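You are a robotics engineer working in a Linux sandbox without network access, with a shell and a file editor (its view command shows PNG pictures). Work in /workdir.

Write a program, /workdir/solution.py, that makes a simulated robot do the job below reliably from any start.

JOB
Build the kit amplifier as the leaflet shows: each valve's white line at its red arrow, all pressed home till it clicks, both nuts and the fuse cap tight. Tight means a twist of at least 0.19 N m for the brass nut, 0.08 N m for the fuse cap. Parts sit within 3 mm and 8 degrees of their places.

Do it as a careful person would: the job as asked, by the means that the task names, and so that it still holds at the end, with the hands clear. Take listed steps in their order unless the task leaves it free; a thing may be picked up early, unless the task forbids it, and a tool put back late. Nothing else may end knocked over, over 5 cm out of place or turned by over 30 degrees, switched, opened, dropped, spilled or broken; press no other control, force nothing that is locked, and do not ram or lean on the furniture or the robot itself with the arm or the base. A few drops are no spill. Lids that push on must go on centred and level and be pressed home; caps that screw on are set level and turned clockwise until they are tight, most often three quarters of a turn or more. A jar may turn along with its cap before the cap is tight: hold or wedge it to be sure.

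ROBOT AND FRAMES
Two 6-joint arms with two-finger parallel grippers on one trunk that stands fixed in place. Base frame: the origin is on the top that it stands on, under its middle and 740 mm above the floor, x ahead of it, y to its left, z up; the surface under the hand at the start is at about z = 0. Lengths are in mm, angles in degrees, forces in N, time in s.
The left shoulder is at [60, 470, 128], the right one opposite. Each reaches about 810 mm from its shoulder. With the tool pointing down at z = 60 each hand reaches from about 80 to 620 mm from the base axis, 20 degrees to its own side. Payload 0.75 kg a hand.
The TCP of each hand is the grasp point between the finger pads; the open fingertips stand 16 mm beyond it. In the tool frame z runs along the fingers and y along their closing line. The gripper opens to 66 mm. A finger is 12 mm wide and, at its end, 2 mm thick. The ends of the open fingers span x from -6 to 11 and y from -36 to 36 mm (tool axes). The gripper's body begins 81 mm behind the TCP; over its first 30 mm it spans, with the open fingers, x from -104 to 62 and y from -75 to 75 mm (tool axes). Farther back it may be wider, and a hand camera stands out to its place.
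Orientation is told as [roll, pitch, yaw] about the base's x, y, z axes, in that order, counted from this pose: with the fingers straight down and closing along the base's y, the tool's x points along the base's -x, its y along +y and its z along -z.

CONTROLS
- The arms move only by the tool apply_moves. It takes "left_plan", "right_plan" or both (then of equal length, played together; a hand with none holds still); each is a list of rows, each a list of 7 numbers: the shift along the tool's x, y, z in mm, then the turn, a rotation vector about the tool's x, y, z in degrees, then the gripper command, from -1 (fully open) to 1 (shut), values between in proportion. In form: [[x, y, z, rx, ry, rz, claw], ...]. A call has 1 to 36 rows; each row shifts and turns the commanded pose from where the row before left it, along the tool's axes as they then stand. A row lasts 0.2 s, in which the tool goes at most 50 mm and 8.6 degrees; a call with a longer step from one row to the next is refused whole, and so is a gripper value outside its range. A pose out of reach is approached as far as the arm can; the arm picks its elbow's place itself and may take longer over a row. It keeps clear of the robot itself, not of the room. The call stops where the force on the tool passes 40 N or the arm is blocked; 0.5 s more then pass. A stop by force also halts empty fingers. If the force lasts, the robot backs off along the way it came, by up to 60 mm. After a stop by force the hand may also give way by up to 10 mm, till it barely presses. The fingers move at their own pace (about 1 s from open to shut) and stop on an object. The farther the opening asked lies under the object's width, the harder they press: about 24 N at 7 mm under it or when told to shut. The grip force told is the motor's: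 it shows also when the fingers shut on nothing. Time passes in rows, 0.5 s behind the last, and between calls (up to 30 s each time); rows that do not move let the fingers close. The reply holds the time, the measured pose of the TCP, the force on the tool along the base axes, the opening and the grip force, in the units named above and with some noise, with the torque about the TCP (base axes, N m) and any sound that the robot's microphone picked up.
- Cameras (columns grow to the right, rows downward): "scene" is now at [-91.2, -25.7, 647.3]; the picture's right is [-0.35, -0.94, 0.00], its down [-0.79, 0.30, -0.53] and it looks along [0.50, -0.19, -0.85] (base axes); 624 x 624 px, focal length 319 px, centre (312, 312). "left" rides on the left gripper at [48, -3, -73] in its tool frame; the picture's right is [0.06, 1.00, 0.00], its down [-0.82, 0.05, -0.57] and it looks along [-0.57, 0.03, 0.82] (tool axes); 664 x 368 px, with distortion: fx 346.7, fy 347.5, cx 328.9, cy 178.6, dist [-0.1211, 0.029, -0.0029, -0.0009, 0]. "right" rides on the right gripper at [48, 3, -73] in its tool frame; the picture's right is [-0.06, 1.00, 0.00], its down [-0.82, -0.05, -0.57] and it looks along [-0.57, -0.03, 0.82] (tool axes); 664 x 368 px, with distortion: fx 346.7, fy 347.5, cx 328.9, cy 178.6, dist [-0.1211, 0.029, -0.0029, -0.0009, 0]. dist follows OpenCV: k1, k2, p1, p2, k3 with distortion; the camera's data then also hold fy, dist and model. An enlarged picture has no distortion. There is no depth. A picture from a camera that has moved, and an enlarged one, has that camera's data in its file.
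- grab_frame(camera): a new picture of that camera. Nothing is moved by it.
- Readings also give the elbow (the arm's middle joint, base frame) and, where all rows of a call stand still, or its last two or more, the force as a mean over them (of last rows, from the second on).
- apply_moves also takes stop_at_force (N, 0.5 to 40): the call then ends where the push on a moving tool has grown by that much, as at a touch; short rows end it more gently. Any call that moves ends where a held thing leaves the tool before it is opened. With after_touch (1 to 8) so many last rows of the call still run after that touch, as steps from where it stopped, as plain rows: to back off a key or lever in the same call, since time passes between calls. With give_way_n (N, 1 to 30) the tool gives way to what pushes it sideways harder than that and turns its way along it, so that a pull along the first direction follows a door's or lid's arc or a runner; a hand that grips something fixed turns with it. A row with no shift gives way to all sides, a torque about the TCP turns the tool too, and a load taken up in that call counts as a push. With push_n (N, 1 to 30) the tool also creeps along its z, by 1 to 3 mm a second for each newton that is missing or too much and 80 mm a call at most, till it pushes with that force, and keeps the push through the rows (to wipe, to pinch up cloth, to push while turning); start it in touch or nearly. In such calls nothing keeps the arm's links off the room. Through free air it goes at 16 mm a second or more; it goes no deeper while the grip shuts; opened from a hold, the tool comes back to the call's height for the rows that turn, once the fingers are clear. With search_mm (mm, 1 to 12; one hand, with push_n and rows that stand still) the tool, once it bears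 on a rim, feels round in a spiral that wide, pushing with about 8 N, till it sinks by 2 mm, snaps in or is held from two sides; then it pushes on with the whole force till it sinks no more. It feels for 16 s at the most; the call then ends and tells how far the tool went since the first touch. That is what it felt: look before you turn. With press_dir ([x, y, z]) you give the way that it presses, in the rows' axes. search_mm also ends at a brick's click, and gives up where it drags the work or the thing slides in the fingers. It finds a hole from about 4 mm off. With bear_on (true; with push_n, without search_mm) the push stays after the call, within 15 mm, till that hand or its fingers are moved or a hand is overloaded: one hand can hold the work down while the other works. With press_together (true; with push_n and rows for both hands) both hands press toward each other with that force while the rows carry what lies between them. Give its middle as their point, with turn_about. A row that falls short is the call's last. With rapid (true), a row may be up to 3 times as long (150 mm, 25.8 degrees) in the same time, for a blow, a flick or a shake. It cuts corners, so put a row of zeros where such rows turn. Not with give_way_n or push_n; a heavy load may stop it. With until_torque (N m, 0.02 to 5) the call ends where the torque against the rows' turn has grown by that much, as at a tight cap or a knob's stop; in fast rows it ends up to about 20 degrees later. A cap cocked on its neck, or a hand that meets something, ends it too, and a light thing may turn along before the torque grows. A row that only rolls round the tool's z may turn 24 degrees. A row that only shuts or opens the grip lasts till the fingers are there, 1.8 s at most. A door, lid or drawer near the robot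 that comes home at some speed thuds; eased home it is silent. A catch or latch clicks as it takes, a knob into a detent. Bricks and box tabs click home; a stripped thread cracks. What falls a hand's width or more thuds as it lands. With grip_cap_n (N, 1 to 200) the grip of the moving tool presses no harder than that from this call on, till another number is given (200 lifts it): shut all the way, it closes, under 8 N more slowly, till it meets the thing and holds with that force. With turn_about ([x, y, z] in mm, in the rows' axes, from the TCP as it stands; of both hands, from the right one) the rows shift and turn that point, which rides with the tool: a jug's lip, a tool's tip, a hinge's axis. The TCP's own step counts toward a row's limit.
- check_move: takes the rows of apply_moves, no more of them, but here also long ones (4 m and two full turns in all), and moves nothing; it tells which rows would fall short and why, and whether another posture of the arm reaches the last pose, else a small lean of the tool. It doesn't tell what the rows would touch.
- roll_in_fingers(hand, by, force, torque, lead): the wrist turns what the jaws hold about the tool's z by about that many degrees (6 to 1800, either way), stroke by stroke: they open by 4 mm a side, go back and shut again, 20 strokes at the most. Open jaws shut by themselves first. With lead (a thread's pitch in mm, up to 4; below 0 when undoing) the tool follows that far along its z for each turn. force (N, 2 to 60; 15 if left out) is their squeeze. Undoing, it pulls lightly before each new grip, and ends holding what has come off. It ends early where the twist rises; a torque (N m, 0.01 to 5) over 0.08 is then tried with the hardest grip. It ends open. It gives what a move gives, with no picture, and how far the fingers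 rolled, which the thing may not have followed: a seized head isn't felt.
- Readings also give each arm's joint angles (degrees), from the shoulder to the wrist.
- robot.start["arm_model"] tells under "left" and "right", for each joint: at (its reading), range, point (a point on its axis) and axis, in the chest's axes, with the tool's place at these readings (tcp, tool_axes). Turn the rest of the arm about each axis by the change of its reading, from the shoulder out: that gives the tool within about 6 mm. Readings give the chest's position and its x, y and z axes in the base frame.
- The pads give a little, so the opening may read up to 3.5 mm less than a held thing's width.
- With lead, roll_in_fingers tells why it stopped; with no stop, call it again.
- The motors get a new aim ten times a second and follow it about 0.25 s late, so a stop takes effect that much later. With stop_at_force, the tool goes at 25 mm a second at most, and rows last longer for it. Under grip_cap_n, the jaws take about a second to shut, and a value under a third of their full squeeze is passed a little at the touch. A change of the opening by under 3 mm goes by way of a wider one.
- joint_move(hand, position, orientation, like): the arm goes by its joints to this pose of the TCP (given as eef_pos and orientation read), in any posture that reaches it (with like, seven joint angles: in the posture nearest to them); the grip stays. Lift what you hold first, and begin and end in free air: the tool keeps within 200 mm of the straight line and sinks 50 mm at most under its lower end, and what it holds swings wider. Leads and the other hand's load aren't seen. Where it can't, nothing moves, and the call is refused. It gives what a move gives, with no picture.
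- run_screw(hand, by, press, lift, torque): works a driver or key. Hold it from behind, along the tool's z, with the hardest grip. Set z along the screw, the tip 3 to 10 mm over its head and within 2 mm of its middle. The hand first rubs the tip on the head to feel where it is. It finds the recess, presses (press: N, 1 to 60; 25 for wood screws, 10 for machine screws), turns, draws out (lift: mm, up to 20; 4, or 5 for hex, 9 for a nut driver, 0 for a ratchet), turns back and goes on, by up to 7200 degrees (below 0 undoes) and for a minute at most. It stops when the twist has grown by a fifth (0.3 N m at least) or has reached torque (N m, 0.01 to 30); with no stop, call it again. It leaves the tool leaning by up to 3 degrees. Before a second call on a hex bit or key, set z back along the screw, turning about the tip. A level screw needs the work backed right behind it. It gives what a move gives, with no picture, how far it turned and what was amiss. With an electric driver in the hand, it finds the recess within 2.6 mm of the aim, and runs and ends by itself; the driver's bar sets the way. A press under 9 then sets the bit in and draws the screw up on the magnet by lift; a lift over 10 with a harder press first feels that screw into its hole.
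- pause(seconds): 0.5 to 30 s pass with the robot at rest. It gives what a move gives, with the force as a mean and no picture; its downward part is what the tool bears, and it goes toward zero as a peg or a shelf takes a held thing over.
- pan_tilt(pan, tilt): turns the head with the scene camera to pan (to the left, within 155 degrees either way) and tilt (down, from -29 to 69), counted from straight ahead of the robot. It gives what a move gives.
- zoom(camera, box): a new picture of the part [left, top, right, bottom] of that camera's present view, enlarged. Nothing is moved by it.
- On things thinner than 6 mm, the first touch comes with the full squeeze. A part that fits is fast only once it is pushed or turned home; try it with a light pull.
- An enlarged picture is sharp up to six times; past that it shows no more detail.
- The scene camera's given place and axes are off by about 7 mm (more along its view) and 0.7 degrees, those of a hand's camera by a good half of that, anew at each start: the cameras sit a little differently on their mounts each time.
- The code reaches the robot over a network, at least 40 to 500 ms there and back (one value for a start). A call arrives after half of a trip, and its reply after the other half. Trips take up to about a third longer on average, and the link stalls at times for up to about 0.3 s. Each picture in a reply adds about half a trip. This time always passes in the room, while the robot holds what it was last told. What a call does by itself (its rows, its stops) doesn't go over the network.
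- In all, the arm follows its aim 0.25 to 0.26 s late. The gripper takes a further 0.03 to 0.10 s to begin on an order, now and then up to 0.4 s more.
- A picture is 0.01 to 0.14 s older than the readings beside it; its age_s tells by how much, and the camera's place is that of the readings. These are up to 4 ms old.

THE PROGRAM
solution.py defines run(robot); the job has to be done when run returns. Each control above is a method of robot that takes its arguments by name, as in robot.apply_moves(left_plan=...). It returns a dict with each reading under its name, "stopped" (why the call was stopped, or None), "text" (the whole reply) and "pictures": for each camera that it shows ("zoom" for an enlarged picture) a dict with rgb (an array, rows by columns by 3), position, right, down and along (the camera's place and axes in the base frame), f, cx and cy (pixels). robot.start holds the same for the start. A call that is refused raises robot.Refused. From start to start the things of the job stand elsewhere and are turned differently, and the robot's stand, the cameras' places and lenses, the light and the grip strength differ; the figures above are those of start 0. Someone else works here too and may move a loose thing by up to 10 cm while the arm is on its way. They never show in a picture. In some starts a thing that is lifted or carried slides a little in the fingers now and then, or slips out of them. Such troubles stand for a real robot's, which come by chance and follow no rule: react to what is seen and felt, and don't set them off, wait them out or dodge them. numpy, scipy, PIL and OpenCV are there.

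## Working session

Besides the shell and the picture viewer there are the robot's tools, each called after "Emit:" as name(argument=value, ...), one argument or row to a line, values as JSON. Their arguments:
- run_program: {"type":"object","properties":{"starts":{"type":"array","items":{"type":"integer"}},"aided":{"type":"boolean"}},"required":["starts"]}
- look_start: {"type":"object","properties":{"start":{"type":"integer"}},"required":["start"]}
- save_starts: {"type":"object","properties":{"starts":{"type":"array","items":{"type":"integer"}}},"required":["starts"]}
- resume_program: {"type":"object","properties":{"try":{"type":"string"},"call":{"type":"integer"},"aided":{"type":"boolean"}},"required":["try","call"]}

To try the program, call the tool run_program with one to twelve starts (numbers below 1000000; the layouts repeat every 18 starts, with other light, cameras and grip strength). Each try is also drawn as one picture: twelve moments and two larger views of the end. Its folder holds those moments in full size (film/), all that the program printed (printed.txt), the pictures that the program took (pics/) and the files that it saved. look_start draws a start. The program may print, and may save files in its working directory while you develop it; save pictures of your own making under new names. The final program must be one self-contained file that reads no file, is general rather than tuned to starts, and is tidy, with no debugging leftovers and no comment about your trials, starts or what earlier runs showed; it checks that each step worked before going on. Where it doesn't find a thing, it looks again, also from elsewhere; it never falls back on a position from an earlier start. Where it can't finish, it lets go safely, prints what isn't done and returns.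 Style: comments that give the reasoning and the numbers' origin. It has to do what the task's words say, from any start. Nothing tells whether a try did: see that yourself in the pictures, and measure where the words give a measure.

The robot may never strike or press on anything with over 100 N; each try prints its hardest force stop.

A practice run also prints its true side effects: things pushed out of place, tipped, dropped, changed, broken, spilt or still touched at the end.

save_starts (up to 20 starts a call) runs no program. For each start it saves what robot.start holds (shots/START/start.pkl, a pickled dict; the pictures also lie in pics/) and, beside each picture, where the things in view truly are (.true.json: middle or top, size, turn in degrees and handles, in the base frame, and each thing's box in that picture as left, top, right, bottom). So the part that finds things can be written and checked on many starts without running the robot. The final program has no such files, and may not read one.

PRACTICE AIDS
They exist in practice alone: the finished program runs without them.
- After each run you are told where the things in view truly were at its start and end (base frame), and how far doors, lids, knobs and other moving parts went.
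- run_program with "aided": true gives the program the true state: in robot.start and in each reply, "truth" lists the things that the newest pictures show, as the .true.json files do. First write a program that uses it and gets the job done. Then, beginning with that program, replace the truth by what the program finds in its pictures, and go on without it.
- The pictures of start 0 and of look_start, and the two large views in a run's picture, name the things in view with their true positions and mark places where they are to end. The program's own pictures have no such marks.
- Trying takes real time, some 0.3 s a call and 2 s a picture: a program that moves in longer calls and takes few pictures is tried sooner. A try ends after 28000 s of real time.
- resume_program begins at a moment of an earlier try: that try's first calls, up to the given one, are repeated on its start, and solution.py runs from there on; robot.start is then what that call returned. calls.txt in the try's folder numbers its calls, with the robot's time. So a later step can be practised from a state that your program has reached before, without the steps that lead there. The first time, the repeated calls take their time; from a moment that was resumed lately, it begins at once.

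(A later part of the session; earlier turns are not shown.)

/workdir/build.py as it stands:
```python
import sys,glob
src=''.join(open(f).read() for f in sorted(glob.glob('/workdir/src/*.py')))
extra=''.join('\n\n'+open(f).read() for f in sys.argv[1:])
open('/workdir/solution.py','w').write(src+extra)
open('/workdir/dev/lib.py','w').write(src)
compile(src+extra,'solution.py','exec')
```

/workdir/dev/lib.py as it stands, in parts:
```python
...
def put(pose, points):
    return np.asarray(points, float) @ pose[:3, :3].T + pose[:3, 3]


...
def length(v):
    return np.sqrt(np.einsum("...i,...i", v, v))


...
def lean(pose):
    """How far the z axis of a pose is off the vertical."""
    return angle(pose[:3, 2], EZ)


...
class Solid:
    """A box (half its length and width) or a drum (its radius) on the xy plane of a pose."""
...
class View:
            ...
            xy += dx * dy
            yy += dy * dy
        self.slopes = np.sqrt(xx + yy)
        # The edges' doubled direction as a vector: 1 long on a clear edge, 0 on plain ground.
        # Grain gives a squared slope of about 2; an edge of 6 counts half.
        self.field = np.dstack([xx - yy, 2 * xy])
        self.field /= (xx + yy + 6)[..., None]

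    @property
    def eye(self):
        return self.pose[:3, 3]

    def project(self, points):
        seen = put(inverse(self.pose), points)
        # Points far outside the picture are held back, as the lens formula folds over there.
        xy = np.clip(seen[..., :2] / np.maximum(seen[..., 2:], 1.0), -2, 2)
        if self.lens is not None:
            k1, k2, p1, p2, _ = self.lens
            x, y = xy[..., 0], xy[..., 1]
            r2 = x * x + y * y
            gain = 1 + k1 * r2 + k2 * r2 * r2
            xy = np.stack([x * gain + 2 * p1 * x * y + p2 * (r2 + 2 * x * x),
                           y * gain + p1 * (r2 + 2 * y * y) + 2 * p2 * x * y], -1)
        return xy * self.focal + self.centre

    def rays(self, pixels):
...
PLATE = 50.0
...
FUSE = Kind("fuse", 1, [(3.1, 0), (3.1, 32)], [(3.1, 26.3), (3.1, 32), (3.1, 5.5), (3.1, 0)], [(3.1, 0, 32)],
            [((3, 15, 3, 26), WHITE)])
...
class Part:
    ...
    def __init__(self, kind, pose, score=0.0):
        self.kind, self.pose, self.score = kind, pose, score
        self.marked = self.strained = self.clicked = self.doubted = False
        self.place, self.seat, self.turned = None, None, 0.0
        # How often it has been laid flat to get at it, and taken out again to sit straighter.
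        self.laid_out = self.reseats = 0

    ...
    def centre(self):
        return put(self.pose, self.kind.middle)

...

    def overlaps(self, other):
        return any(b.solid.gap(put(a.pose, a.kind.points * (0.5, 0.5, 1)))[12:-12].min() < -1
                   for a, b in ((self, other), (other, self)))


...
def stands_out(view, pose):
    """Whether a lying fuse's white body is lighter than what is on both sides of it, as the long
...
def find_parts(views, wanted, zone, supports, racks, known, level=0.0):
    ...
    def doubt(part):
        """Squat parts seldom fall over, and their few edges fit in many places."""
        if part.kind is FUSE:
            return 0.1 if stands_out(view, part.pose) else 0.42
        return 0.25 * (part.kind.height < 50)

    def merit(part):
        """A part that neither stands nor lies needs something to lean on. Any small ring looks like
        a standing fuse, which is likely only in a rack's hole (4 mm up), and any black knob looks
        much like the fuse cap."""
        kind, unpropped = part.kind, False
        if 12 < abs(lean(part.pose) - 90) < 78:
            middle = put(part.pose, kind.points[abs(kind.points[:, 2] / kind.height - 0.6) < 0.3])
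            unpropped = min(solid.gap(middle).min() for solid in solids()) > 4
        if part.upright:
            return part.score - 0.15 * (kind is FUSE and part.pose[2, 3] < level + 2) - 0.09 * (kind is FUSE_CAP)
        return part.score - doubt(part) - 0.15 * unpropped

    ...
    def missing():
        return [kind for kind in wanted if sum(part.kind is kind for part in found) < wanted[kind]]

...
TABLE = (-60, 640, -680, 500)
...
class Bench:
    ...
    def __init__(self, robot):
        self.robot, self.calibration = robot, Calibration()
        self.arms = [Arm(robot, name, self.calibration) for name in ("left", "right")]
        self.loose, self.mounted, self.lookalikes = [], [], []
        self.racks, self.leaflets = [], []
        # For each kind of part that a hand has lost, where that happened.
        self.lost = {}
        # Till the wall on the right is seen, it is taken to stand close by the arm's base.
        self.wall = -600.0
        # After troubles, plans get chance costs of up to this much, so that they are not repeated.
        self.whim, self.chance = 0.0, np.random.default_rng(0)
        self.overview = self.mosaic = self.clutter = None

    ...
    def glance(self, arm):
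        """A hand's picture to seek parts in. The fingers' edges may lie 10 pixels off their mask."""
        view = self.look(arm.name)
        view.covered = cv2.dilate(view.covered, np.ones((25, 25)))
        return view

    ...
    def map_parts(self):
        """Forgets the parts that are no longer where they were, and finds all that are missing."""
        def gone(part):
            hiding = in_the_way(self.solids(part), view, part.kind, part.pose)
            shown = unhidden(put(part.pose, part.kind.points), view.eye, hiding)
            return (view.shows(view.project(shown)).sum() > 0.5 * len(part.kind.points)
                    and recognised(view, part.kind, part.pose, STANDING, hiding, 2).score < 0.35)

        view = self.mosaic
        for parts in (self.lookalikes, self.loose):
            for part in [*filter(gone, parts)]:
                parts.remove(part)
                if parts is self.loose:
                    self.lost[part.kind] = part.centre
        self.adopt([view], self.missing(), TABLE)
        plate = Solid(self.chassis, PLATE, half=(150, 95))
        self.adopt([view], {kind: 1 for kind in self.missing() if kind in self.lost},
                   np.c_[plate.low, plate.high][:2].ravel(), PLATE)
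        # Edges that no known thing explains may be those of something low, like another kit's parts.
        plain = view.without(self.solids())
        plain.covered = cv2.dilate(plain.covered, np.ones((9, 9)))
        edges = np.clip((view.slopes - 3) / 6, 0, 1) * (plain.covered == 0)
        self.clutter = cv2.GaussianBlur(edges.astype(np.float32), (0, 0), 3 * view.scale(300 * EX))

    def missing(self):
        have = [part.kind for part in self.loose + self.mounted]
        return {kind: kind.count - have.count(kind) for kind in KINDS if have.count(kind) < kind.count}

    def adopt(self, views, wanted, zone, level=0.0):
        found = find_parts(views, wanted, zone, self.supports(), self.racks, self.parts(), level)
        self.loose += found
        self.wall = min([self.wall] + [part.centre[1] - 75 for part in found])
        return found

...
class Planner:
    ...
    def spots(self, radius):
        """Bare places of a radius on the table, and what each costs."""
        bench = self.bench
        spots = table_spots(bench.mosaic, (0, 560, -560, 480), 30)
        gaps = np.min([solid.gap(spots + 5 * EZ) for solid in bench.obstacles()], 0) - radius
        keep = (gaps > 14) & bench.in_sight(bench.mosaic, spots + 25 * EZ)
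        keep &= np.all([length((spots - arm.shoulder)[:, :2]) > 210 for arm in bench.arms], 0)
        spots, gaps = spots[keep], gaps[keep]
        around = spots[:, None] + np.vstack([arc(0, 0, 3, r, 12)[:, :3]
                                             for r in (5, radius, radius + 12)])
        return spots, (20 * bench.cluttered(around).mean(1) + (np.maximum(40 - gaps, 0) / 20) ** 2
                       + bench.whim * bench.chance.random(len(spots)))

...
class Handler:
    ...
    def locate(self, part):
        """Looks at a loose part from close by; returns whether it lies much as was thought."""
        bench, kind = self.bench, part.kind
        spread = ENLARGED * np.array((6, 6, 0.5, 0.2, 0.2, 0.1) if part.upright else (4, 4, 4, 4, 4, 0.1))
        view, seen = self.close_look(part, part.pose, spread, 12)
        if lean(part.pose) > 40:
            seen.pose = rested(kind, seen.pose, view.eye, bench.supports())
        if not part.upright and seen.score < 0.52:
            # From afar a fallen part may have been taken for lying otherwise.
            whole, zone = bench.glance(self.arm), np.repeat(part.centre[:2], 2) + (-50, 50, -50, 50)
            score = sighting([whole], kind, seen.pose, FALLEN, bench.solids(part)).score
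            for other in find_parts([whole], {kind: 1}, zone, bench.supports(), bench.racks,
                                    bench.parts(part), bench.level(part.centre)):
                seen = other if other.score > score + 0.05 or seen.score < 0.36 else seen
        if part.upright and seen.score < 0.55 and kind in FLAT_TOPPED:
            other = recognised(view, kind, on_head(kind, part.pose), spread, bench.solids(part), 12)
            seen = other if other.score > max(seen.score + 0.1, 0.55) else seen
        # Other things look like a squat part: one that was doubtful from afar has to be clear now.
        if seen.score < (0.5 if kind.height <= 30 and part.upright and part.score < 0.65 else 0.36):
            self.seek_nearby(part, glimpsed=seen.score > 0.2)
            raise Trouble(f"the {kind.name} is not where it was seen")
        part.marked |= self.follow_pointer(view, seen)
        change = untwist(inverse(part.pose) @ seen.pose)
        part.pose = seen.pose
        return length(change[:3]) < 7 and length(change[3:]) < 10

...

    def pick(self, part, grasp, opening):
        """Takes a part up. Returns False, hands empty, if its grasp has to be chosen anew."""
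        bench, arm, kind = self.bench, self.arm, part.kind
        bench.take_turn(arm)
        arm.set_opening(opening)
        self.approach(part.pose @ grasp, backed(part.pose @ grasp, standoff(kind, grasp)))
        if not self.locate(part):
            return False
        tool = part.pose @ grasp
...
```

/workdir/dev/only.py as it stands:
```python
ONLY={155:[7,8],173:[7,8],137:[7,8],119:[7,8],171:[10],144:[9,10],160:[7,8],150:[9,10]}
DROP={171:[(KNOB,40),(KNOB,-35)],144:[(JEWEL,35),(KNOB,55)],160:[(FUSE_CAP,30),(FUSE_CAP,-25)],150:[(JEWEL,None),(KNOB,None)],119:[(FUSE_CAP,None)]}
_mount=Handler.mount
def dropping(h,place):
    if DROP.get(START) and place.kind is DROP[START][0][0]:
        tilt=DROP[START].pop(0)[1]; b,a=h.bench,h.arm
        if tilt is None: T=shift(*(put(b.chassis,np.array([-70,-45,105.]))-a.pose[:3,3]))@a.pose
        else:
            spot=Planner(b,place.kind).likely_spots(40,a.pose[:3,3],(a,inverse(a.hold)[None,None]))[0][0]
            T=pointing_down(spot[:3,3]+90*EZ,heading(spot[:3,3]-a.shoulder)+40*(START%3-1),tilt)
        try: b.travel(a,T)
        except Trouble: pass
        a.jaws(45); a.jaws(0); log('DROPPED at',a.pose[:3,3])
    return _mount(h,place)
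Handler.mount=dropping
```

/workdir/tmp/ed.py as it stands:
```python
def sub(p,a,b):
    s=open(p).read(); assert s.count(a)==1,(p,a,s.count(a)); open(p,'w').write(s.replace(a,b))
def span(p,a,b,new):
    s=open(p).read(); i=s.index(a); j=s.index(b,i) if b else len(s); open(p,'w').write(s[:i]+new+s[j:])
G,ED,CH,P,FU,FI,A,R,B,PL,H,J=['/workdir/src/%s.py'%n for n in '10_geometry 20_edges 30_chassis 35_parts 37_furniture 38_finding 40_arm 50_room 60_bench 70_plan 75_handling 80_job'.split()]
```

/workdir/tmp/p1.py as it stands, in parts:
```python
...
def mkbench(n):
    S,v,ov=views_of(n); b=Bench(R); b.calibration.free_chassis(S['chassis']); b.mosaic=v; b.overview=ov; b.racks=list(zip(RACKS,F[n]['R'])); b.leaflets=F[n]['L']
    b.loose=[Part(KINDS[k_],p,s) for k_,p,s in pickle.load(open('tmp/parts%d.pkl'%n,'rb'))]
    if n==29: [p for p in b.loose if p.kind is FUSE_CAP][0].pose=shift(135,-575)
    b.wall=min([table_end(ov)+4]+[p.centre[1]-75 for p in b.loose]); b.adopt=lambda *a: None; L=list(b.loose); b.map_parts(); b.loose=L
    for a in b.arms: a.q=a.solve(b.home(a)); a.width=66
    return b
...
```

```bash
cd /workdir/tmp && cat > e53.py <<'E'
from ed import *
sub(FI,'''        """Squat parts seldom fall over, and their few edges fit in many places."""
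        if part.kind is FUSE:
            return 0.1 if stands_out(view, part.pose) else 0.42
        return 0.25 * (part.kind.height < 50)
''','''        """Squat parts seldom fall over, and their few edges fit in many places: the small ones'
        in any hole of a rack or socket, so these have to lie flat and on nothing else."""
        if part.kind is FUSE:
            return 0.1 if stands_out(view, part.pose) else 0.42
        if part.kind.height > 30:
            return 0.25 * (part.kind.height < 50)
        return 0.3 + 0.2 * (part.propped or put(part.pose, part.kind.points)[:, 2].min() > level + 4)
''')
sub(FI,"        if 12 < abs(lean(part.pose) - 90) < 78:\n","        if part.propped:\n")
sub(FI,'''    def overlaps(self, other):''','''    @property
    def propped(self):
        return 12 < abs(lean(self.pose) - 90) < 78

    @property
    def doubtful(self):
        """Other things look like a small squat part, but from afar they score under 0.65."""
        return self.kind.height <= 30 and self.upright and self.score < 0.65

    def overlaps(self, other):''')
sub(FI,"self.marked = self.strained = self.clicked = self.doubted = False","self.marked = self.strained = self.clicked = False")
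sub(H,'''        # Other things look like a squat part: one that was doubtful from afar has to be clear now.
        if seen.score < (0.5 if kind.height <= 30 and part.upright and part.score < 0.65 else 0.36):
''','''        if seen.score < (0.5 if part.doubtful else 0.36):
''')
span(H,"        bench = self.bench\n        bench.loose.remove(part)\n        if part.doubted","    def pick(",'''        bench, kind = self.bench, part.kind
        again = any(other is kind and length(at - part.centre) < 20 for other, at in bench.missed)
        bench.missed.append((kind, part.centre))
        bench.loose.remove(part)
        if again:
            bench.lookalikes.append(part)
        zone = np.repeat(part.centre[:2], 2) + (-120, 120, -120, 120)
        found = not part.doubtful and bench.adopt([bench.glance(self.arm)], {kind: 1}, zone)
        if not found and not again:
            (bench.loose if glimpsed else bench.lookalikes).append(part)

''')
sub(B,'''        self.lost = {}
''','''        self.lost = {}
        # The kinds that a close look didn't find, each with the place that was looked at.
        self.missed = []
''')
span(B,"        self.adopt([view], self.missing(), TABLE)\n","        # Edges that no known",'''        wanted, plate = self.missing(), Solid(self.chassis, PLATE, half=(150, 95))
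        found = self.adopt([view], wanted, TABLE)
        # What was lost may as well lie on the chassis: then the better sighting counts.
        found += self.adopt([view], {kind: 1 for kind in wanted if kind in self.lost},
                            np.c_[plate.low, plate.high][:2].ravel(), PLATE)
        for kind, count in wanted.items():
            for part in sorted((part for part in found if part.kind is kind), key=lambda part: part.score)[:-count]:
                self.loose.remove(part)
''')
E
python3 e53.py; cd ..; python3 build.py; grep -n "doubted" src/*; python3 tmp/p1.py 29 2>&1 | tail -3 | cut -c1-300
```

```text
src/60_bench.py:281:        doubted = [part for part in self.lookalikes if part.kind is kind]
src/60_bench.py:282:        if not doubted:
src/60_bench.py:284:        self.lookalikes.remove(doubted[0])
src/60_bench.py:285:        self.loose.append(doubted[0])
    found += self.adopt([view], {kind: 1 for kind in wanted if kind in self.lost},
                        np.c_[plate.low, plate.high][:2].ravel(), PLATE)
TypeError: unsupported operand type(s) for +=: 'NoneType' and 'NoneType'
```

```bash
cd /workdir && sed -i 's/b.adopt=lambda \*a: None/b.adopt=lambda *a: []/' tmp/p1.py; python3 tmp/p1.py 29 2>&1 | tail -3 | cut -c1-300; cp dev/only.py dev/only_drop2.py; echo 'ONLY={137:[7,8]}' > dev/only.py; python3 build.py dev/hooks.py dev/only.py
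df -h /workdir | tail -1
```

```text
29 16s relays 4 small valve 11: r^32/3 v60@45,-185 r^0/9 in 0 c0.0
/dev/vda        252G  3.6G   78G   5% /
```

Emit:
run_program(
  starts=[174,177,182,183,185,188,191,137],
  aided=true,
)

```text
start 174: the program ran to its end; ended at 2050 s after 1257 calls; force stops 0; side effects: none; picture: runs/031_start174/film.png
truly, at the start (base frame, mm): amplifier chassis middle [219.0, -170.0, 54.0], turned -178.0 degrees; output transformer middle [406.0, 74.0, 22.0], turned -143.0 degrees; output transformer middle [332.0, 302.0, 22.0], turned -27.0 degrees; brass nut middle [193.0, 79.0, 7.0], turned 59.0 degrees; brass nut middle [91.0, 201.0, 7.0], turned -21.0 degrees; plug-in capacitor middle [387.0, -31.0, 29.0], turned 77.0 degrees; plug-in capacitor middle [108.0, 252.0, 29.0], turned -77.0 degrees; rectifier valve middle [483.0, -382.0, 18.0], turned -71.0 degrees; small valve middle [416.0, -252.0, 29.0], turned -166.0 degrees; small valve middle [310.0, -405.0, 37.0], turned -60.0 degrees; valve shield middle [320.0, 9.0, 24.0], turned -107.0 degrees; valve shield middle [179.0, -354.0, 24.0], turned 52.0 degrees; power valve middle [493.0, -330.0, 15.0], turned -92.0 degrees; power valve middle [435.0, -478.0, 48.0], turned -117.0 degrees; fuse cap middle [179.0, -445.0, 15.0], turned 178.0 degrees; pointer knob middle [399.0, 258.0, 10.0], turned -166.0 degrees
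truly, at the end (base frame, mm): amplifier chassis middle [218.0, -170.0, 54.0], turned -178.0 degrees; output transformer middle [108.0, -232.0, 72.0], turned -59.0 degrees; output transformer middle [334.0, -223.0, 72.0], turned -122.0 degrees; brass nut middle [334.0, -223.0, 100.0], turned 132.0 degrees; brass nut middle [108.0, -233.0, 100.0], turned 15.0 degrees; plug-in capacitor middle [274.0, -230.0, 81.0], turned -170.0 degrees; plug-in capacitor middle [168.0, -234.0, 80.0], turned -165.0 degrees; rectifier valve middle [221.0, -226.0, 102.0], turned -178.0 degrees; small valve middle [183.0, -163.0, 80.0], turned -180.0 degrees; small valve middle [253.0, -160.0, 80.0], turned -176.0 degrees; valve shield middle [253.0, -160.0, 74.0], turned 85.0 degrees; valve shield middle [183.0, -163.0, 74.0], turned -159.0 degrees; power valve middle [318.0, -154.0, 99.0], turned -178.0 degrees; power valve middle [118.0, -162.0, 99.0], turned -178.0 degrees; fuse cap middle [101.0, -107.0, 75.0], turned -149.0 degrees; pointer knob middle [186.0, -105.0, 63.0], turned -176.0 degrees
brass nut: the brass nut is not where it was seen
real 2511 cpu 71 sim 2049 calls 1257 began 13:00 rss 428

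start 177: the program ran to its end; ended at 1894 s after 1183 calls; force stops 0; side effects: none; picture: runs/031_start177/film.png
truly, at the start (base frame, mm): amplifier chassis middle [320.0, -4.0, 54.0], turned -90.0 degrees; output transformer middle [136.0, 78.0, 22.0], turned 140.0 degrees; output transformer middle [426.0, 244.0, 22.0], turned 45.0 degrees; fuse middle [310.0, -371.0, 20.0], turned -90.0 degrees; brass nut middle [220.0, 204.0, 7.0], turned -95.0 degrees; brass nut middle [81.0, 251.0, 7.0], turned -87.0 degrees; plug-in capacitor middle [462.0, -69.0, 29.0], turned -168.0 degrees; plug-in capacitor middle [57.0, 304.0, 29.0], turned -31.0 degrees; rectifier valve middle [481.0, -298.0, 18.0], turned 95.0 degrees; small valve middle [164.0, -138.0, 29.0], turned 64.0 degrees; small valve middle [256.0, -378.0, 11.0], turned 102.0 degrees; valve shield middle [236.0, -414.0, 24.0], turned -140.0 degrees; valve shield middle [122.0, -209.0, 24.0], turned 18.0 degrees; power valve middle [395.0, -239.0, 53.0], turned -65.0 degrees; power valve middle [446.0, -420.0, 48.0], turned -164.0 degrees; fuse cap middle [44.0, -314.0, 15.0], turned -151.0 degrees
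truly, at the end (base frame, mm): amplifier chassis middle [320.0, -4.0, 54.0], turned -90.0 degrees; output transformer middle [379.0, -116.0, 72.0], turned -111.0 degrees; output transformer middle [377.0, 109.0, 72.0], turned -42.0 degrees; brass nut middle [377.0, 110.0, 100.0], turned -46.0 degrees; brass nut middle [378.0, -116.0, 100.0], turned 14.0 degrees; plug-in capacitor middle [382.0, -56.0, 80.0], turned 175.0 degrees; plug-in capacitor middle [381.0, 50.0, 80.0], turned -167.0 degrees; rectifier valve middle [376.0, -3.0, 102.0], turned -90.0 degrees; small valve middle [312.0, -39.0, 80.0], turned -91.0 degrees; small valve middle [311.0, 31.0, 80.0], turned -91.0 degrees; valve shield middle [311.0, 31.0, 74.0], turned 40.0 degrees; valve shield middle [312.0, -39.0, 74.0], turned 102.0 degrees; power valve middle [307.0, 96.0, 99.0], turned -90.0 degrees; power valve middle [308.0, -104.0, 99.0], turned -89.0 degrees; fuse cap middle [252.0, -119.0, 75.0], turned -40.0 degrees; pointer knob middle [253.0, 26.0, 63.0], turned -90.0 degrees
capacitor: the capacitor stands askew
real 2355 cpu 71 sim 1894 calls 1183 began 13:00 rss 432

start 182: the program ran to its end; ended at 1951 s after 1268 calls; force stops 0; side effects: none; picture: runs/031_start182/film.png
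truly, at the start (base frame, mm): amplifier chassis middle [310.0, -20.0, 54.0], turned -90.0 degrees; output transformer middle [376.0, 278.0, 22.0], turned -59.0 degrees; output transformer middle [113.0, 209.0, 22.0], turned 153.0 degrees; fuse middle [310.0, -371.0, 20.0], turned -90.0 degrees; brass nut middle [65.0, 111.0, 7.0], turned 123.0 degrees; brass nut middle [262.0, 213.0, 7.0], turned 99.0 degrees; plug-in capacitor middle [144.0, -84.0, 29.0], turned 170.0 degrees; plug-in capacitor middle [242.0, 329.0, 29.0], turned -170.0 degrees; rectifier valve middle [322.0, -277.0, 33.0], turned 65.0 degrees; small valve middle [310.0, -239.0, 37.0], turned -110.0 degrees; small valve middle [249.0, -389.0, 11.0], turned 71.0 degrees; valve shield middle [128.0, -188.0, 24.0], turned 150.0 degrees; valve shield middle [491.0, -212.0, 24.0], turned 40.0 degrees; power valve middle [517.0, -281.0, 48.0], turned -46.0 degrees; power valve middle [536.0, -388.0, 48.0], turned 64.0 degrees; fuse cap middle [138.0, -238.0, 15.0], turned -160.0 degrees
truly, at the end (base frame, mm): amplifier chassis middle [310.0, -20.0, 54.0], turned -90.0 degrees; output transformer middle [368.0, 93.0, 72.0], turned -99.0 degrees; output transformer middle [369.0, -133.0, 72.0], turned 72.0 degrees; brass nut middle [368.0, -133.0, 100.0], turned 170.0 degrees; brass nut middle [368.0, 93.0, 100.0], turned 132.0 degrees; plug-in capacitor middle [372.0, -73.0, 80.0], turned -50.0 degrees; plug-in capacitor middle [372.0, 32.0, 81.0], turned 137.0 degrees; rectifier valve middle [366.0, -20.0, 102.0], turned -90.0 degrees; small valve middle [302.0, -55.0, 80.0], turned -90.0 degrees; small valve middle [302.0, 15.0, 80.0], turned -90.0 degrees; valve shield middle [302.0, 15.0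, 74.0], turned -80.0 degrees; valve shield middle [302.0, -55.0, 74.0], turned 118.0 degrees; power valve middle [298.0, -120.0, 99.0], turned -91.0 degrees; power valve middle [298.0, 80.0, 99.0], turned -91.0 degrees; fuse cap middle [242.0, -135.0, 75.0], turned -102.0 degrees; pointer knob middle [244.0, 10.0, 63.0], turned -89.0 degrees
real 2269 cpu 71 sim 1951 calls 1268 began 13:00 rss 320

start 183: the program ran to its end; ended at 2031 s after 1211 calls; force stops 0; side effects: none; picture: runs/031_start183/film.png
truly, at the start (base frame, mm): amplifier chassis middle [310.0, -20.0, 54.0], turned -90.0 degrees; output transformer middle [509.0, 338.0, 22.0], turned -163.0 degrees; output transformer middle [63.0, 165.0, 22.0], turned -34.0 degrees; fuse middle [310.0, -371.0, 20.0], turned -90.0 degrees; brass nut middle [113.0, 34.0, 7.0], turned -71.0 degrees; brass nut middle [173.0, 163.0, 7.0], turned -39.0 degrees; plug-in capacitor middle [159.0, 212.0, 29.0], turned 13.0 degrees; plug-in capacitor middle [102.0, 255.0, 29.0], turned 73.0 degrees; rectifier valve middle [447.0, -355.0, 51.0], turned 40.0 degrees; small valve middle [356.0, -199.0, 10.0], turned 78.0 degrees; small valve middle [310.0, -305.0, 37.0], turned -60.0 degrees; valve shield middle [237.0, -240.0, 24.0], turned -137.0 degrees; valve shield middle [395.0, -465.0, 24.0], turned -176.0 degrees; power valve middle [560.0, -259.0, 48.0], turned -20.0 degrees; power valve middle [476.0, -469.0, 48.0], turned 108.0 degrees; fuse cap middle [151.0, -246.0, 15.0], turned -22.0 degrees
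truly, at the end (base frame, mm): amplifier chassis middle [310.0, -20.0, 54.0], turned -90.0 degrees; output transformer middle [369.0, -133.0, 72.0], turned -31.0 degrees; output transformer middle [369.0, 93.0, 72.0], turned -168.0 degrees; brass nut middle [368.0, -133.0, 100.0], turned 0.0 degrees; brass nut middle [368.0, 93.0, 100.0], turned -93.0 degrees; plug-in capacitor middle [372.0, 32.0, 81.0], turned -18.0 degrees; plug-in capacitor middle [372.0, -73.0, 80.0], turned 2.0 degrees; rectifier valve middle [366.0, -20.0, 102.0], turned -90.0 degrees; small valve middle [302.0, 15.0, 80.0], turned -91.0 degrees; small valve middle [302.0, -55.0, 80.0], turned -90.0 degrees; valve shield middle [302.0, -55.0, 74.0], turned 155.0 degrees; valve shield middle [302.0, 15.0, 74.0], turned 69.0 degrees; power valve middle [298.0, 80.0, 99.0], turned -91.0 degrees; power valve middle [298.0, -120.0, 99.0], turned -90.0 degrees; fuse cap middle [242.0, -135.0, 75.0], turned -86.0 degrees; pointer knob middle [244.0, -50.0, 63.0], turned -96.0 degrees
small valve: no clear way
real 2479 cpu 64 sim 2031 calls 1211 began 13:00 rss 430

start 185: the program ran to its end; ended at 2047 s after 1325 calls; force stops 0; side effects: none; picture: runs/031_start185/film.png
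truly, at the start (base frame, mm): amplifier chassis middle [267.0, -23.0, 54.0], turned -16.0 degrees; output transformer middle [376.0, 413.0, 22.0], turned 87.0 degrees; output transformer middle [498.0, 314.0, 22.0], turned -55.0 degrees; fuse middle [310.0, -371.0, 20.0], turned -90.0 degrees; brass nut middle [105.0, 147.0, 7.0], turned 110.0 degrees; brass nut middle [25.0, 256.0, 7.0], turned -73.0 degrees; plug-in capacitor middle [370.0, 202.0, 29.0], turned 106.0 degrees; plug-in capacitor middle [504.0, 180.0, 29.0], turned 114.0 degrees; rectifier valve middle [434.0, -320.0, 51.0], turned -172.0 degrees; small valve middle [283.0, -183.0, 10.0], turned 99.0 degrees; small valve middle [358.0, -329.0, 19.0], turned 50.0 degrees; valve shield middle [207.0, -496.0, 24.0], turned -101.0 degrees; valve shield middle [48.0, -275.0, 24.0], turned -87.0 degrees; power valve middle [344.0, -177.0, 15.0], turned -121.0 degrees; power valve middle [490.0, -450.0, 48.0], turned -53.0 degrees; fuse cap middle [194.0, -290.0, 15.0], turned -13.0 degrees
truly, at the end (base frame, mm): amplifier chassis middle [267.0, -23.0, 54.0], turned -16.0 degrees; output transformer middle [391.0, 2.0, 72.0], turned 58.0 degrees; output transformer middle [174.0, 63.0, 72.0], turned -21.0 degrees; brass nut middle [391.0, 2.0, 100.0], turned 25.0 degrees; brass nut middle [173.0, 63.0, 100.0], turned 3.0 degrees; plug-in capacitor middle [232.0, 51.0, 80.0], turned -170.0 degrees; plug-in capacitor middle [335.0, 22.0, 80.0], turned -44.0 degrees; rectifier valve middle [282.0, 31.0, 102.0], turned -16.0 degrees; small valve middle [231.0, -22.0, 80.0], turned -14.0 degrees; small valve middle [298.0, -40.0, 80.0], turned -14.0 degrees; valve shield middle [298.0, -40.0, 74.0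], turned 95.0 degrees; valve shield middle [231.0, -22.0, 74.0], turned -42.0 degrees; power valve middle [167.0, -8.0, 99.0], turned -15.0 degrees; power valve middle [360.0, -62.0, 99.0], turned -15.0 degrees; fuse cap middle [359.0, -120.0, 75.0], turned 168.0 degrees; pointer knob middle [278.0, -95.0, 63.0], turned -18.0 degrees
transformer: the transformer is not where it was seen
real 2383 cpu 70 sim 2047 calls 1325 began 13:00 rss 415

start 188: the program ran to its end; ended at 1778 s after 1230 calls; force stops 0; side effects: none; picture: runs/031_start188/film.png
truly, at the start (base frame, mm): amplifier chassis middle [333.0, -22.0, 54.0], turned -92.0 degrees; output transformer middle [103.0, 87.0, 22.0], turned 35.0 degrees; output transformer middle [387.0, 202.0, 22.0], turned 96.0 degrees; brass nut middle [181.0, 75.0, 7.0], turned 20.0 degrees; brass nut middle [68.0, 212.0, 7.0], turned 92.0 degrees; plug-in capacitor middle [408.0, 330.0, 29.0], turned -147.0 degrees; plug-in capacitor middle [162.0, 338.0, 14.0], turned -155.0 degrees; rectifier valve middle [497.0, -327.0, 51.0], turned 0.0 degrees; small valve middle [310.0, -239.0, 37.0], turned -110.0 degrees; small valve middle [364.0, -314.0, 29.0], turned -146.0 degrees; valve shield middle [139.0, -28.0, 24.0], turned 173.0 degrees; valve shield middle [266.0, -436.0, 24.0], turned -157.0 degrees; power valve middle [395.0, -239.0, 53.0], turned -65.0 degrees; power valve middle [432.0, -408.0, 48.0], turned 96.0 degrees; fuse cap middle [156.0, -364.0, 15.0], turned -104.0 degrees; pointer knob middle [552.0, 224.0, 10.0], turned -18.0 degrees
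truly, at the end (base frame, mm): amplifier chassis middle [333.0, -22.0, 54.0], turned -92.0 degrees; output transformer middle [388.0, -137.0, 72.0], turned -149.0 degrees; output transformer middle [395.0, 89.0, 72.0], turned 34.0 degrees; brass nut middle [388.0, -137.0, 100.0], turned -163.0 degrees; brass nut middle [394.0, 89.0, 100.0], turned -56.0 degrees; plug-in capacitor middle [397.0, 29.0, 80.0], turned 161.0 degrees; plug-in capacitor middle [394.0, -77.0, 80.0], turned 54.0 degrees; rectifier valve middle [389.0, -24.0, 102.0], turned -92.0 degrees; small valve middle [326.0, 13.0, 80.0], turned -91.0 degrees; small valve middle [324.0, -57.0, 80.0], turned -92.0 degrees; valve shield middle [326.0, 13.0, 74.0], turned -179.0 degrees; valve shield middle [324.0, -57.0, 74.0], turned 50.0 degrees; power valve middle [324.0, 78.0, 99.0], turned -91.0 degrees; power valve middle [318.0, -122.0, 99.0], turned -91.0 degrees; fuse cap middle [262.0, -136.0, 75.0], turned -123.0 degrees; pointer knob middle [266.0, -51.0, 63.0], turned -90.0 degrees
capacitor: the capacitor stands askew
valve shield: the valve shield is not where it was seen
real 2152 cpu 60 sim 1778 calls 1230 began 13:00 rss 442

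start 191: the program ran to its end; ended at 2025 s after 1166 calls; force stops 1, the hardest at 40 N; side effects: none; picture: runs/031_start191/film.png
truly, at the start (base frame, mm): amplifier chassis middle [211.0, -126.0, 54.0], turned 86.0 degrees; output transformer middle [409.0, 32.0, 22.0], turned -64.0 degrees; output transformer middle [393.0, 124.0, 22.0], turned -128.0 degrees; fuse middle [310.0, -471.0, 20.0], turned -90.0 degrees; brass nut middle [70.0, 78.0, 7.0], turned 91.0 degrees; brass nut middle [118.0, 84.0, 7.0], turned 149.0 degrees; plug-in capacitor middle [113.0, 230.0, 29.0], turned 74.0 degrees; plug-in capacitor middle [334.0, 303.0, 29.0], turned 43.0 degrees; rectifier valve middle [395.0, -405.0, 57.0], turned -75.0 degrees; small valve middle [253.0, -333.0, 29.0], turned 67.0 degrees; small valve middle [349.0, -447.0, 10.0], turned -161.0 degrees; valve shield middle [366.0, -200.0, 24.0], turned -133.0 degrees; valve shield middle [432.0, -238.0, 24.0], turned -70.0 degrees; power valve middle [395.0, -339.0, 53.0], turned -65.0 degrees; power valve middle [565.0, -407.0, 48.0], turned -93.0 degrees; fuse cap middle [135.0, -575.0, 15.0], turned 28.0 degrees
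truly, at the end (base frame, mm): amplifier chassis middle [220.0, -134.0, 54.0], turned 81.0 degrees; output transformer middle [145.0, -236.0, 72.0], turned -43.0 degrees; output transformer middle [180.0, -14.0, 72.0], turned -159.0 degrees; brass nut middle [145.0, -237.0, 100.0], turned 119.0 degrees; brass nut middle [180.0, -14.0, 100.0], turned 98.0 degrees; plug-in capacitor middle [151.0, -177.0, 81.0], turned -143.0 degrees; plug-in capacitor middle [167.0, -72.0, 80.0], turned 14.0 degrees; rectifier valve middle [164.0, -126.0, 102.0], turned 82.0 degrees; small valve middle [233.0, -101.0, 80.0], turned 78.0 degrees; small valve middle [222.0, -170.0, 80.0], turned 83.0 degrees; valve shield middle [233.0, -101.0, 74.0], turned 30.0 degrees; valve shield middle [222.0, -170.0, 74.0], turned -70.0 degrees; power valve middle [216.0, -235.0, 99.0], turned 82.0 degrees; power valve middle [247.0, -37.0, 99.0], turned 82.0 degrees; fuse cap middle [305.0, -31.0, 78.0], turned -7.0 degrees; pointer knob middle [219.0, 186.0, 10.0], turned -153.0 degrees
fuse cap: the fuse cap is not where it was seen
fuse cap: the fuse cap is not where it was seen
fuse cap: stopped in row 3 (right hand): the force on the tool passed its limit at 40 N (the readings are from after the stop); the commanded pose is now the measured one
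fuse cap: stopped in row 5 (right hand): the held thing left the tool; the commanded pose is now the measured one
fuse cap: the fuse cap is not where it was seen
fuse cap: the fuse cap is not where it was seen
fuse cap: the fuse cap is not where it was seen
fuse cap: the fuse cap is not where it was seen
fuse cap: the fuse cap is not where it was seen
fuse cap: the fuse cap is not where it was seen
fuse cap: the fuse cap is not where it was seen
fuse cap: the fuse cap is not where it was seen
Not done: fuse cap
Not done: lamp lens
Not done: pointer knob
real 2459 cpu 217 sim 2024 calls 1166 began 13:00 rss 476

start 137: the program ran to its end; ended at 256 s after 162 calls; force stops 0; side effects: none; picture: runs/031_start137/film.png
truly, at the start (base frame, mm): amplifier chassis middle [211.0, -126.0, 54.0], turned 86.0 degrees; output transformer middle [409.0, 33.0, 22.0], turned -64.0 degrees; output transformer middle [393.0, 125.0, 22.0], turned -128.0 degrees; fuse middle [310.0, -471.0, 20.0], turned -90.0 degrees; brass nut middle [70.0, 78.0, 7.0], turned 91.0 degrees; brass nut middle [118.0, 84.0, 7.0], turned 149.0 degrees; plug-in capacitor middle [113.0, 230.0, 29.0], turned 74.0 degrees; plug-in capacitor middle [334.0, 303.0, 29.0], turned 43.0 degrees; rectifier valve middle [395.0, -405.0, 57.0], turned -75.0 degrees; small valve middle [253.0, -333.0, 29.0], turned 68.0 degrees; small valve middle [349.0, -447.0, 10.0], turned -161.0 degrees; valve shield middle [366.0, -200.0, 24.0], turned -133.0 degrees; valve shield middle [433.0, -238.0, 24.0], turned -70.0 degrees; power valve middle [395.0, -339.0, 53.0], turned -65.0 degrees; power valve middle [565.0, -407.0, 48.0], turned -93.0 degrees; fuse cap middle [135.0, -575.0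, 15.0], turned 28.0 degrees
truly, at the end (base frame, mm): amplifier chassis middle [211.0, -126.0, 54.0], turned 86.0 degrees; output transformer middle [409.0, 33.0, 22.0], turned -64.0 degrees; output transformer middle [393.0, 125.0, 22.0], turned -128.0 degrees; brass nut middle [70.0, 78.0, 7.0], turned 91.0 degrees; brass nut middle [118.0, 84.0, 7.0], turned 149.0 degrees; plug-in capacitor middle [113.0, 230.0, 29.0], turned 74.0 degrees; plug-in capacitor middle [334.0, 303.0, 29.0], turned 43.0 degrees; rectifier valve middle [395.0, -405.0, 57.0], turned -75.0 degrees; small valve middle [253.0, -333.0, 29.0], turned 68.0 degrees; small valve middle [349.0, -447.0, 10.0], turned -161.0 degrees; valve shield middle [366.0, -200.0, 24.0], turned -133.0 degrees; valve shield middle [433.0, -238.0, 24.0], turned -70.0 degrees; power valve middle [395.0, -339.0, 53.0], turned -65.0 degrees; power valve middle [565.0, -407.0, 48.0], turned -93.0 degrees; fuse cap middle [287.0, -16.0, 75.0], turned -28.0 degrees; pointer knob middle [219.0, 186.0, 10.0], turned -153.0 degrees
real 366 cpu 33 sim 256 calls 162 began 13:00 rss 307
```

```bash
cd /workdir; sed -n '/PICK fuse cap right/,$p' runs/031_start191/log.txt | grep -v "SURVEY\|RECOVER" | head -60 | cut -c1-230
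```

```text
1306.0 #822 PICK fuse cap right at [ 132.8 -573.8   15. ] lean 0 tilt 25 open 30.0 score 0.74
1314.8 #824    look locate 0.76 moved(tool) [ 0.1  1.3 -0. ] turn 0.0 w 29.8 true-mine [-1.3  1.3  0.1] yaw 28 tilt 0 z [0.0, 30.0]
1322.6 #830 MOUNT fuse cap [115. -68.]
1330.1 #832    look check_hold 0.73 moved(tool) [-0.8 -0.2 -0.3] turn 0.9 w 21.0 true-mine [ 0.6 -0.3  1.8] yaw 27 tilt 0 z [99.0, 129.0]
1330.1 #832    hold [-0.5 -0.2 -0.2  0.1 -0.9 -0. ] true-mine [ 0.6 -0.3  1.8] yaw 27 tilt 0 z [99.0, 129.0]
1330.1 #833    chassis right sup 0.74 hits 34 [-0.3 -0.3  0.   0.   0.   0.2]  (False,) False
1335.5 #836      dip(3) -5.8 miss [ 0.2 -0.3] [-0.2 -1.5 17.2 -0.6  0.2 -0.2] F [-1.2, -1.8, -2.0] [0.08, -0.02, 0.03] w 20.9 
1341.6 #840      dip(4) -2.7 miss [0.1 0.2] [ 0.4 -0.7  2.3 -0.8  0.2  0.2] F [-1.9, -2.8, -1.1] [0.15, -0.08, 0.0] w 20.9 
1343.2 #841      lower -2 [ 0.3 -0.1 -1.4 -0.  -0.1 -0.2] F [3.1, 3.5, 0.2] [-0.06, -0.03, -0.01] w 20.9 
1345.0 #842      press 6  [ 0.4 -0.1 -2.7  0.4  0.2 -0.2] F [0.71, 0.05, 6.1] [-0.25, 0.2, 0.02] w 20.9 unsynced
1361.8 #843       [apply_moves] the right tool went since the first touch: [-0.8, -0.4, -1.3]
1361.8 #843      press 8 {'search_mm': 5} [ 0.5  1.1 -3.4  2.4 -0.6 -5.1] F [2.7, -0.88, 10.05] [-0.09, 0.11, -0.22] w 20.9 unsynced
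1361.8 #843    inserted False ['snap', 'snap', 'snap'] tool lean 27
1364.5 #844      lower 33  F [3.5, 3.6, -17.8] [0.22, -0.32, -0.12] w 20.8 unsynced
1365.3 #846    look check_hold 0.79 moved(tool) [ 0.5 -0.   0. ] turn 0.4 w 20.9 true-mine [-1.4  2.3  0.9] yaw 19 tilt 2 z [67.0, 98.0]
1365.3 #846    hold [ 0.4  0.   0.   0.   0.4 -0. ] true-mine [-1.4  2.3  0.9] yaw 19 tilt 2 z [67.0, 98.0]
1365.3 #847    chassis right sup 0.71 hits 37 [-2.1 -0.8  0.6 -0.  -0.  -0.2]  (False,) False
1371.8 #851       [apply_moves] stopped in row 3 (right hand): the force on the tool passed its limit at 40 N (the readings are from after the stop)
1371.8 #851 TROUBLE stopped in row 3 (right hand): the force on the tool passed its limit at 40 N (the readings are from after the stop); the commanded pose is now the measured one ['follow', 'settle', 'dip', 'dip', 'insert']
1373.6 #852 SET DOWN [  45. -215.    0.]
1376.6 #854       [apply_moves] stopped in row 5 (right hand): the held thing left the tool
1376.6 #854 TROUBLE stopped in row 5 (right hand): the held thing left the tool; the commanded pose is now the measured one ['follow', 'travel', 'approach', 'set_down', 'empty']
1384.4 #860    chassis scene sup 0.66 hits 123 [-7.5 -9.3 -0.   0.  -0.  -4.5]  () 
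1384.4 #868    missing ['fuse cap'] racks 3 leaflets 2 fallen [] min score 0.85
1384.4 #868 SEARCH fuse cap
1448.3 #895 PICK fuse cap left at [298.9  86.7  39.4] lean 83 tilt 25 open 39.0 score 0.79
1457.8 #897    look locate 0.16 moved(tool) [-22.2  10.7  22.1] turn 0.4 w 38.8 true-mine [ -8.9 -85.7  37.9] yaw -103 tilt 0 z [63.0, 93.0]
1457.8 #899 TROUBLE the fuse cap is not where it was seen ['locate', 'pick', 'deliver', 'advance', 'noisy']
1465.3 #902    chassis scene sup 0.77 hits 178 [-0.   0.  -0.1  0.  -0.  -0. ]  () 
1465.3 #910    missing ['fuse cap'] racks 3 leaflets 2 fallen [] min score 0.85
1465.3 #910 SEARCH fuse cap
1551.5 #941 PICK fuse cap left at [ 69.1 -36.6  34.2] lean 92 tilt 45 open 39.0 score 0.84
1567.2 #944    look locate -0.28 moved(tool) [ 6.6  4.9 13.6] turn 0.0 w 38.9 no truth
1567.2 #946 TROUBLE the fuse cap is not where it was seen ['locate', 'pick', 'deliver', 'advance', 'noisy']
1576.6 #949    chassis scene sup 0.78 hits 182 [ 0.1 -0.  -0.1  0.  -0.   0. ]  () 
1576.6 #957    missing ['fuse cap'] racks 3 leaflets 2 fallen [] min score 0.85
1576.6 #957 SEARCH fuse cap
1590.2 #961 PICK fuse cap left at [169.5  40.9  64.3] lean 79 tilt 45 open 39.0 score 0.84
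1602.2 #964    look locate -0.12 moved(tool) [6.1 6.7 3.9] turn 0.2 w 38.9 no truth
1602.2 #966 TROUBLE the fuse cap is not where it was seen ['locate', 'pick', 'deliver', 'advance', 'noisy']
1609.5 #969    chassis scene sup 0.78 hits 180 [ 0.1 -0.  -0.1 -0.  -0.   0. ]  () 
1609.5 #977    missing ['fuse cap'] racks 3 leaflets 2 fallen [] min score 0.85
1609.5 #977 SEARCH fuse cap
1673.2 #1004 PICK fuse cap left at [200.6 137.6  36.2] lean 86 tilt 45 open 39.0 score 0.77
1680.4 #1006    look locate -0.30 moved(tool) [-25.8 -16.2  22.5] turn 0.3 w 38.9 no truth
1680.4 #1008 TROUBLE the fuse cap is not where it was seen ['locate', 'pick', 'deliver', 'advance', 'noisy']
1689.7 #1011    chassis scene sup 0.78 hits 181 [ 0.1  0.  -0.  -0.  -0.  -0. ]  () 
1689.7 #1019    missing ['fuse cap'] racks 3 leaflets 2 fallen [] min score 0.85
1689.7 #1019 SEARCH fuse cap
1702.8 #1023 PICK fuse cap right at [309.8 -55.   61.7] lean 89 tilt 60 open 39.0 score 0.73
1707.9 #1025    look locate -0.12 moved(tool) [11.4  6.7  6.3] turn 0.8 w 38.6 true-mine [-12.8  14.6  16.3] yaw 94 tilt 0 z [63.0, 93.0]
1707.9 #1027 TROUBLE the fuse cap is not where it was seen ['locate', 'pick', 'deliver', 'advance', 'noisy']
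1714.3 #1030    chassis scene sup 0.77 hits 179 [ 0.1 -0.  -0.  -0.  -0.   0. ]  () 
1714.3 #1038    missing ['fuse cap'] racks 3 leaflets 2 fallen [] min score 0.85
1714.3 #1038 SEARCH fuse cap
1801.3 #1069 PICK fuse cap right at [ 69.5 -36.2  32.3] lean 92 tilt 135 open 31.0 score 0.85
1817.9 #1072    look locate -0.18 moved(tool) [-6.9 -0.4  6.3] turn 0.6 w 30.6 no truth
1817.9 #1074 TROUBLE the fuse cap is not where it was seen ['locate', 'pick', 'deliver', 'advance', 'noisy']
1827.1 #1077    chassis scene sup 0.78 hits 182 [ 0.1  0.  -0.  -0.  -0.   0. ]  () 
1827.1 #1085    missing ['fuse cap'] racks 3 leaflets 2 fallen [] min score 0.85
```

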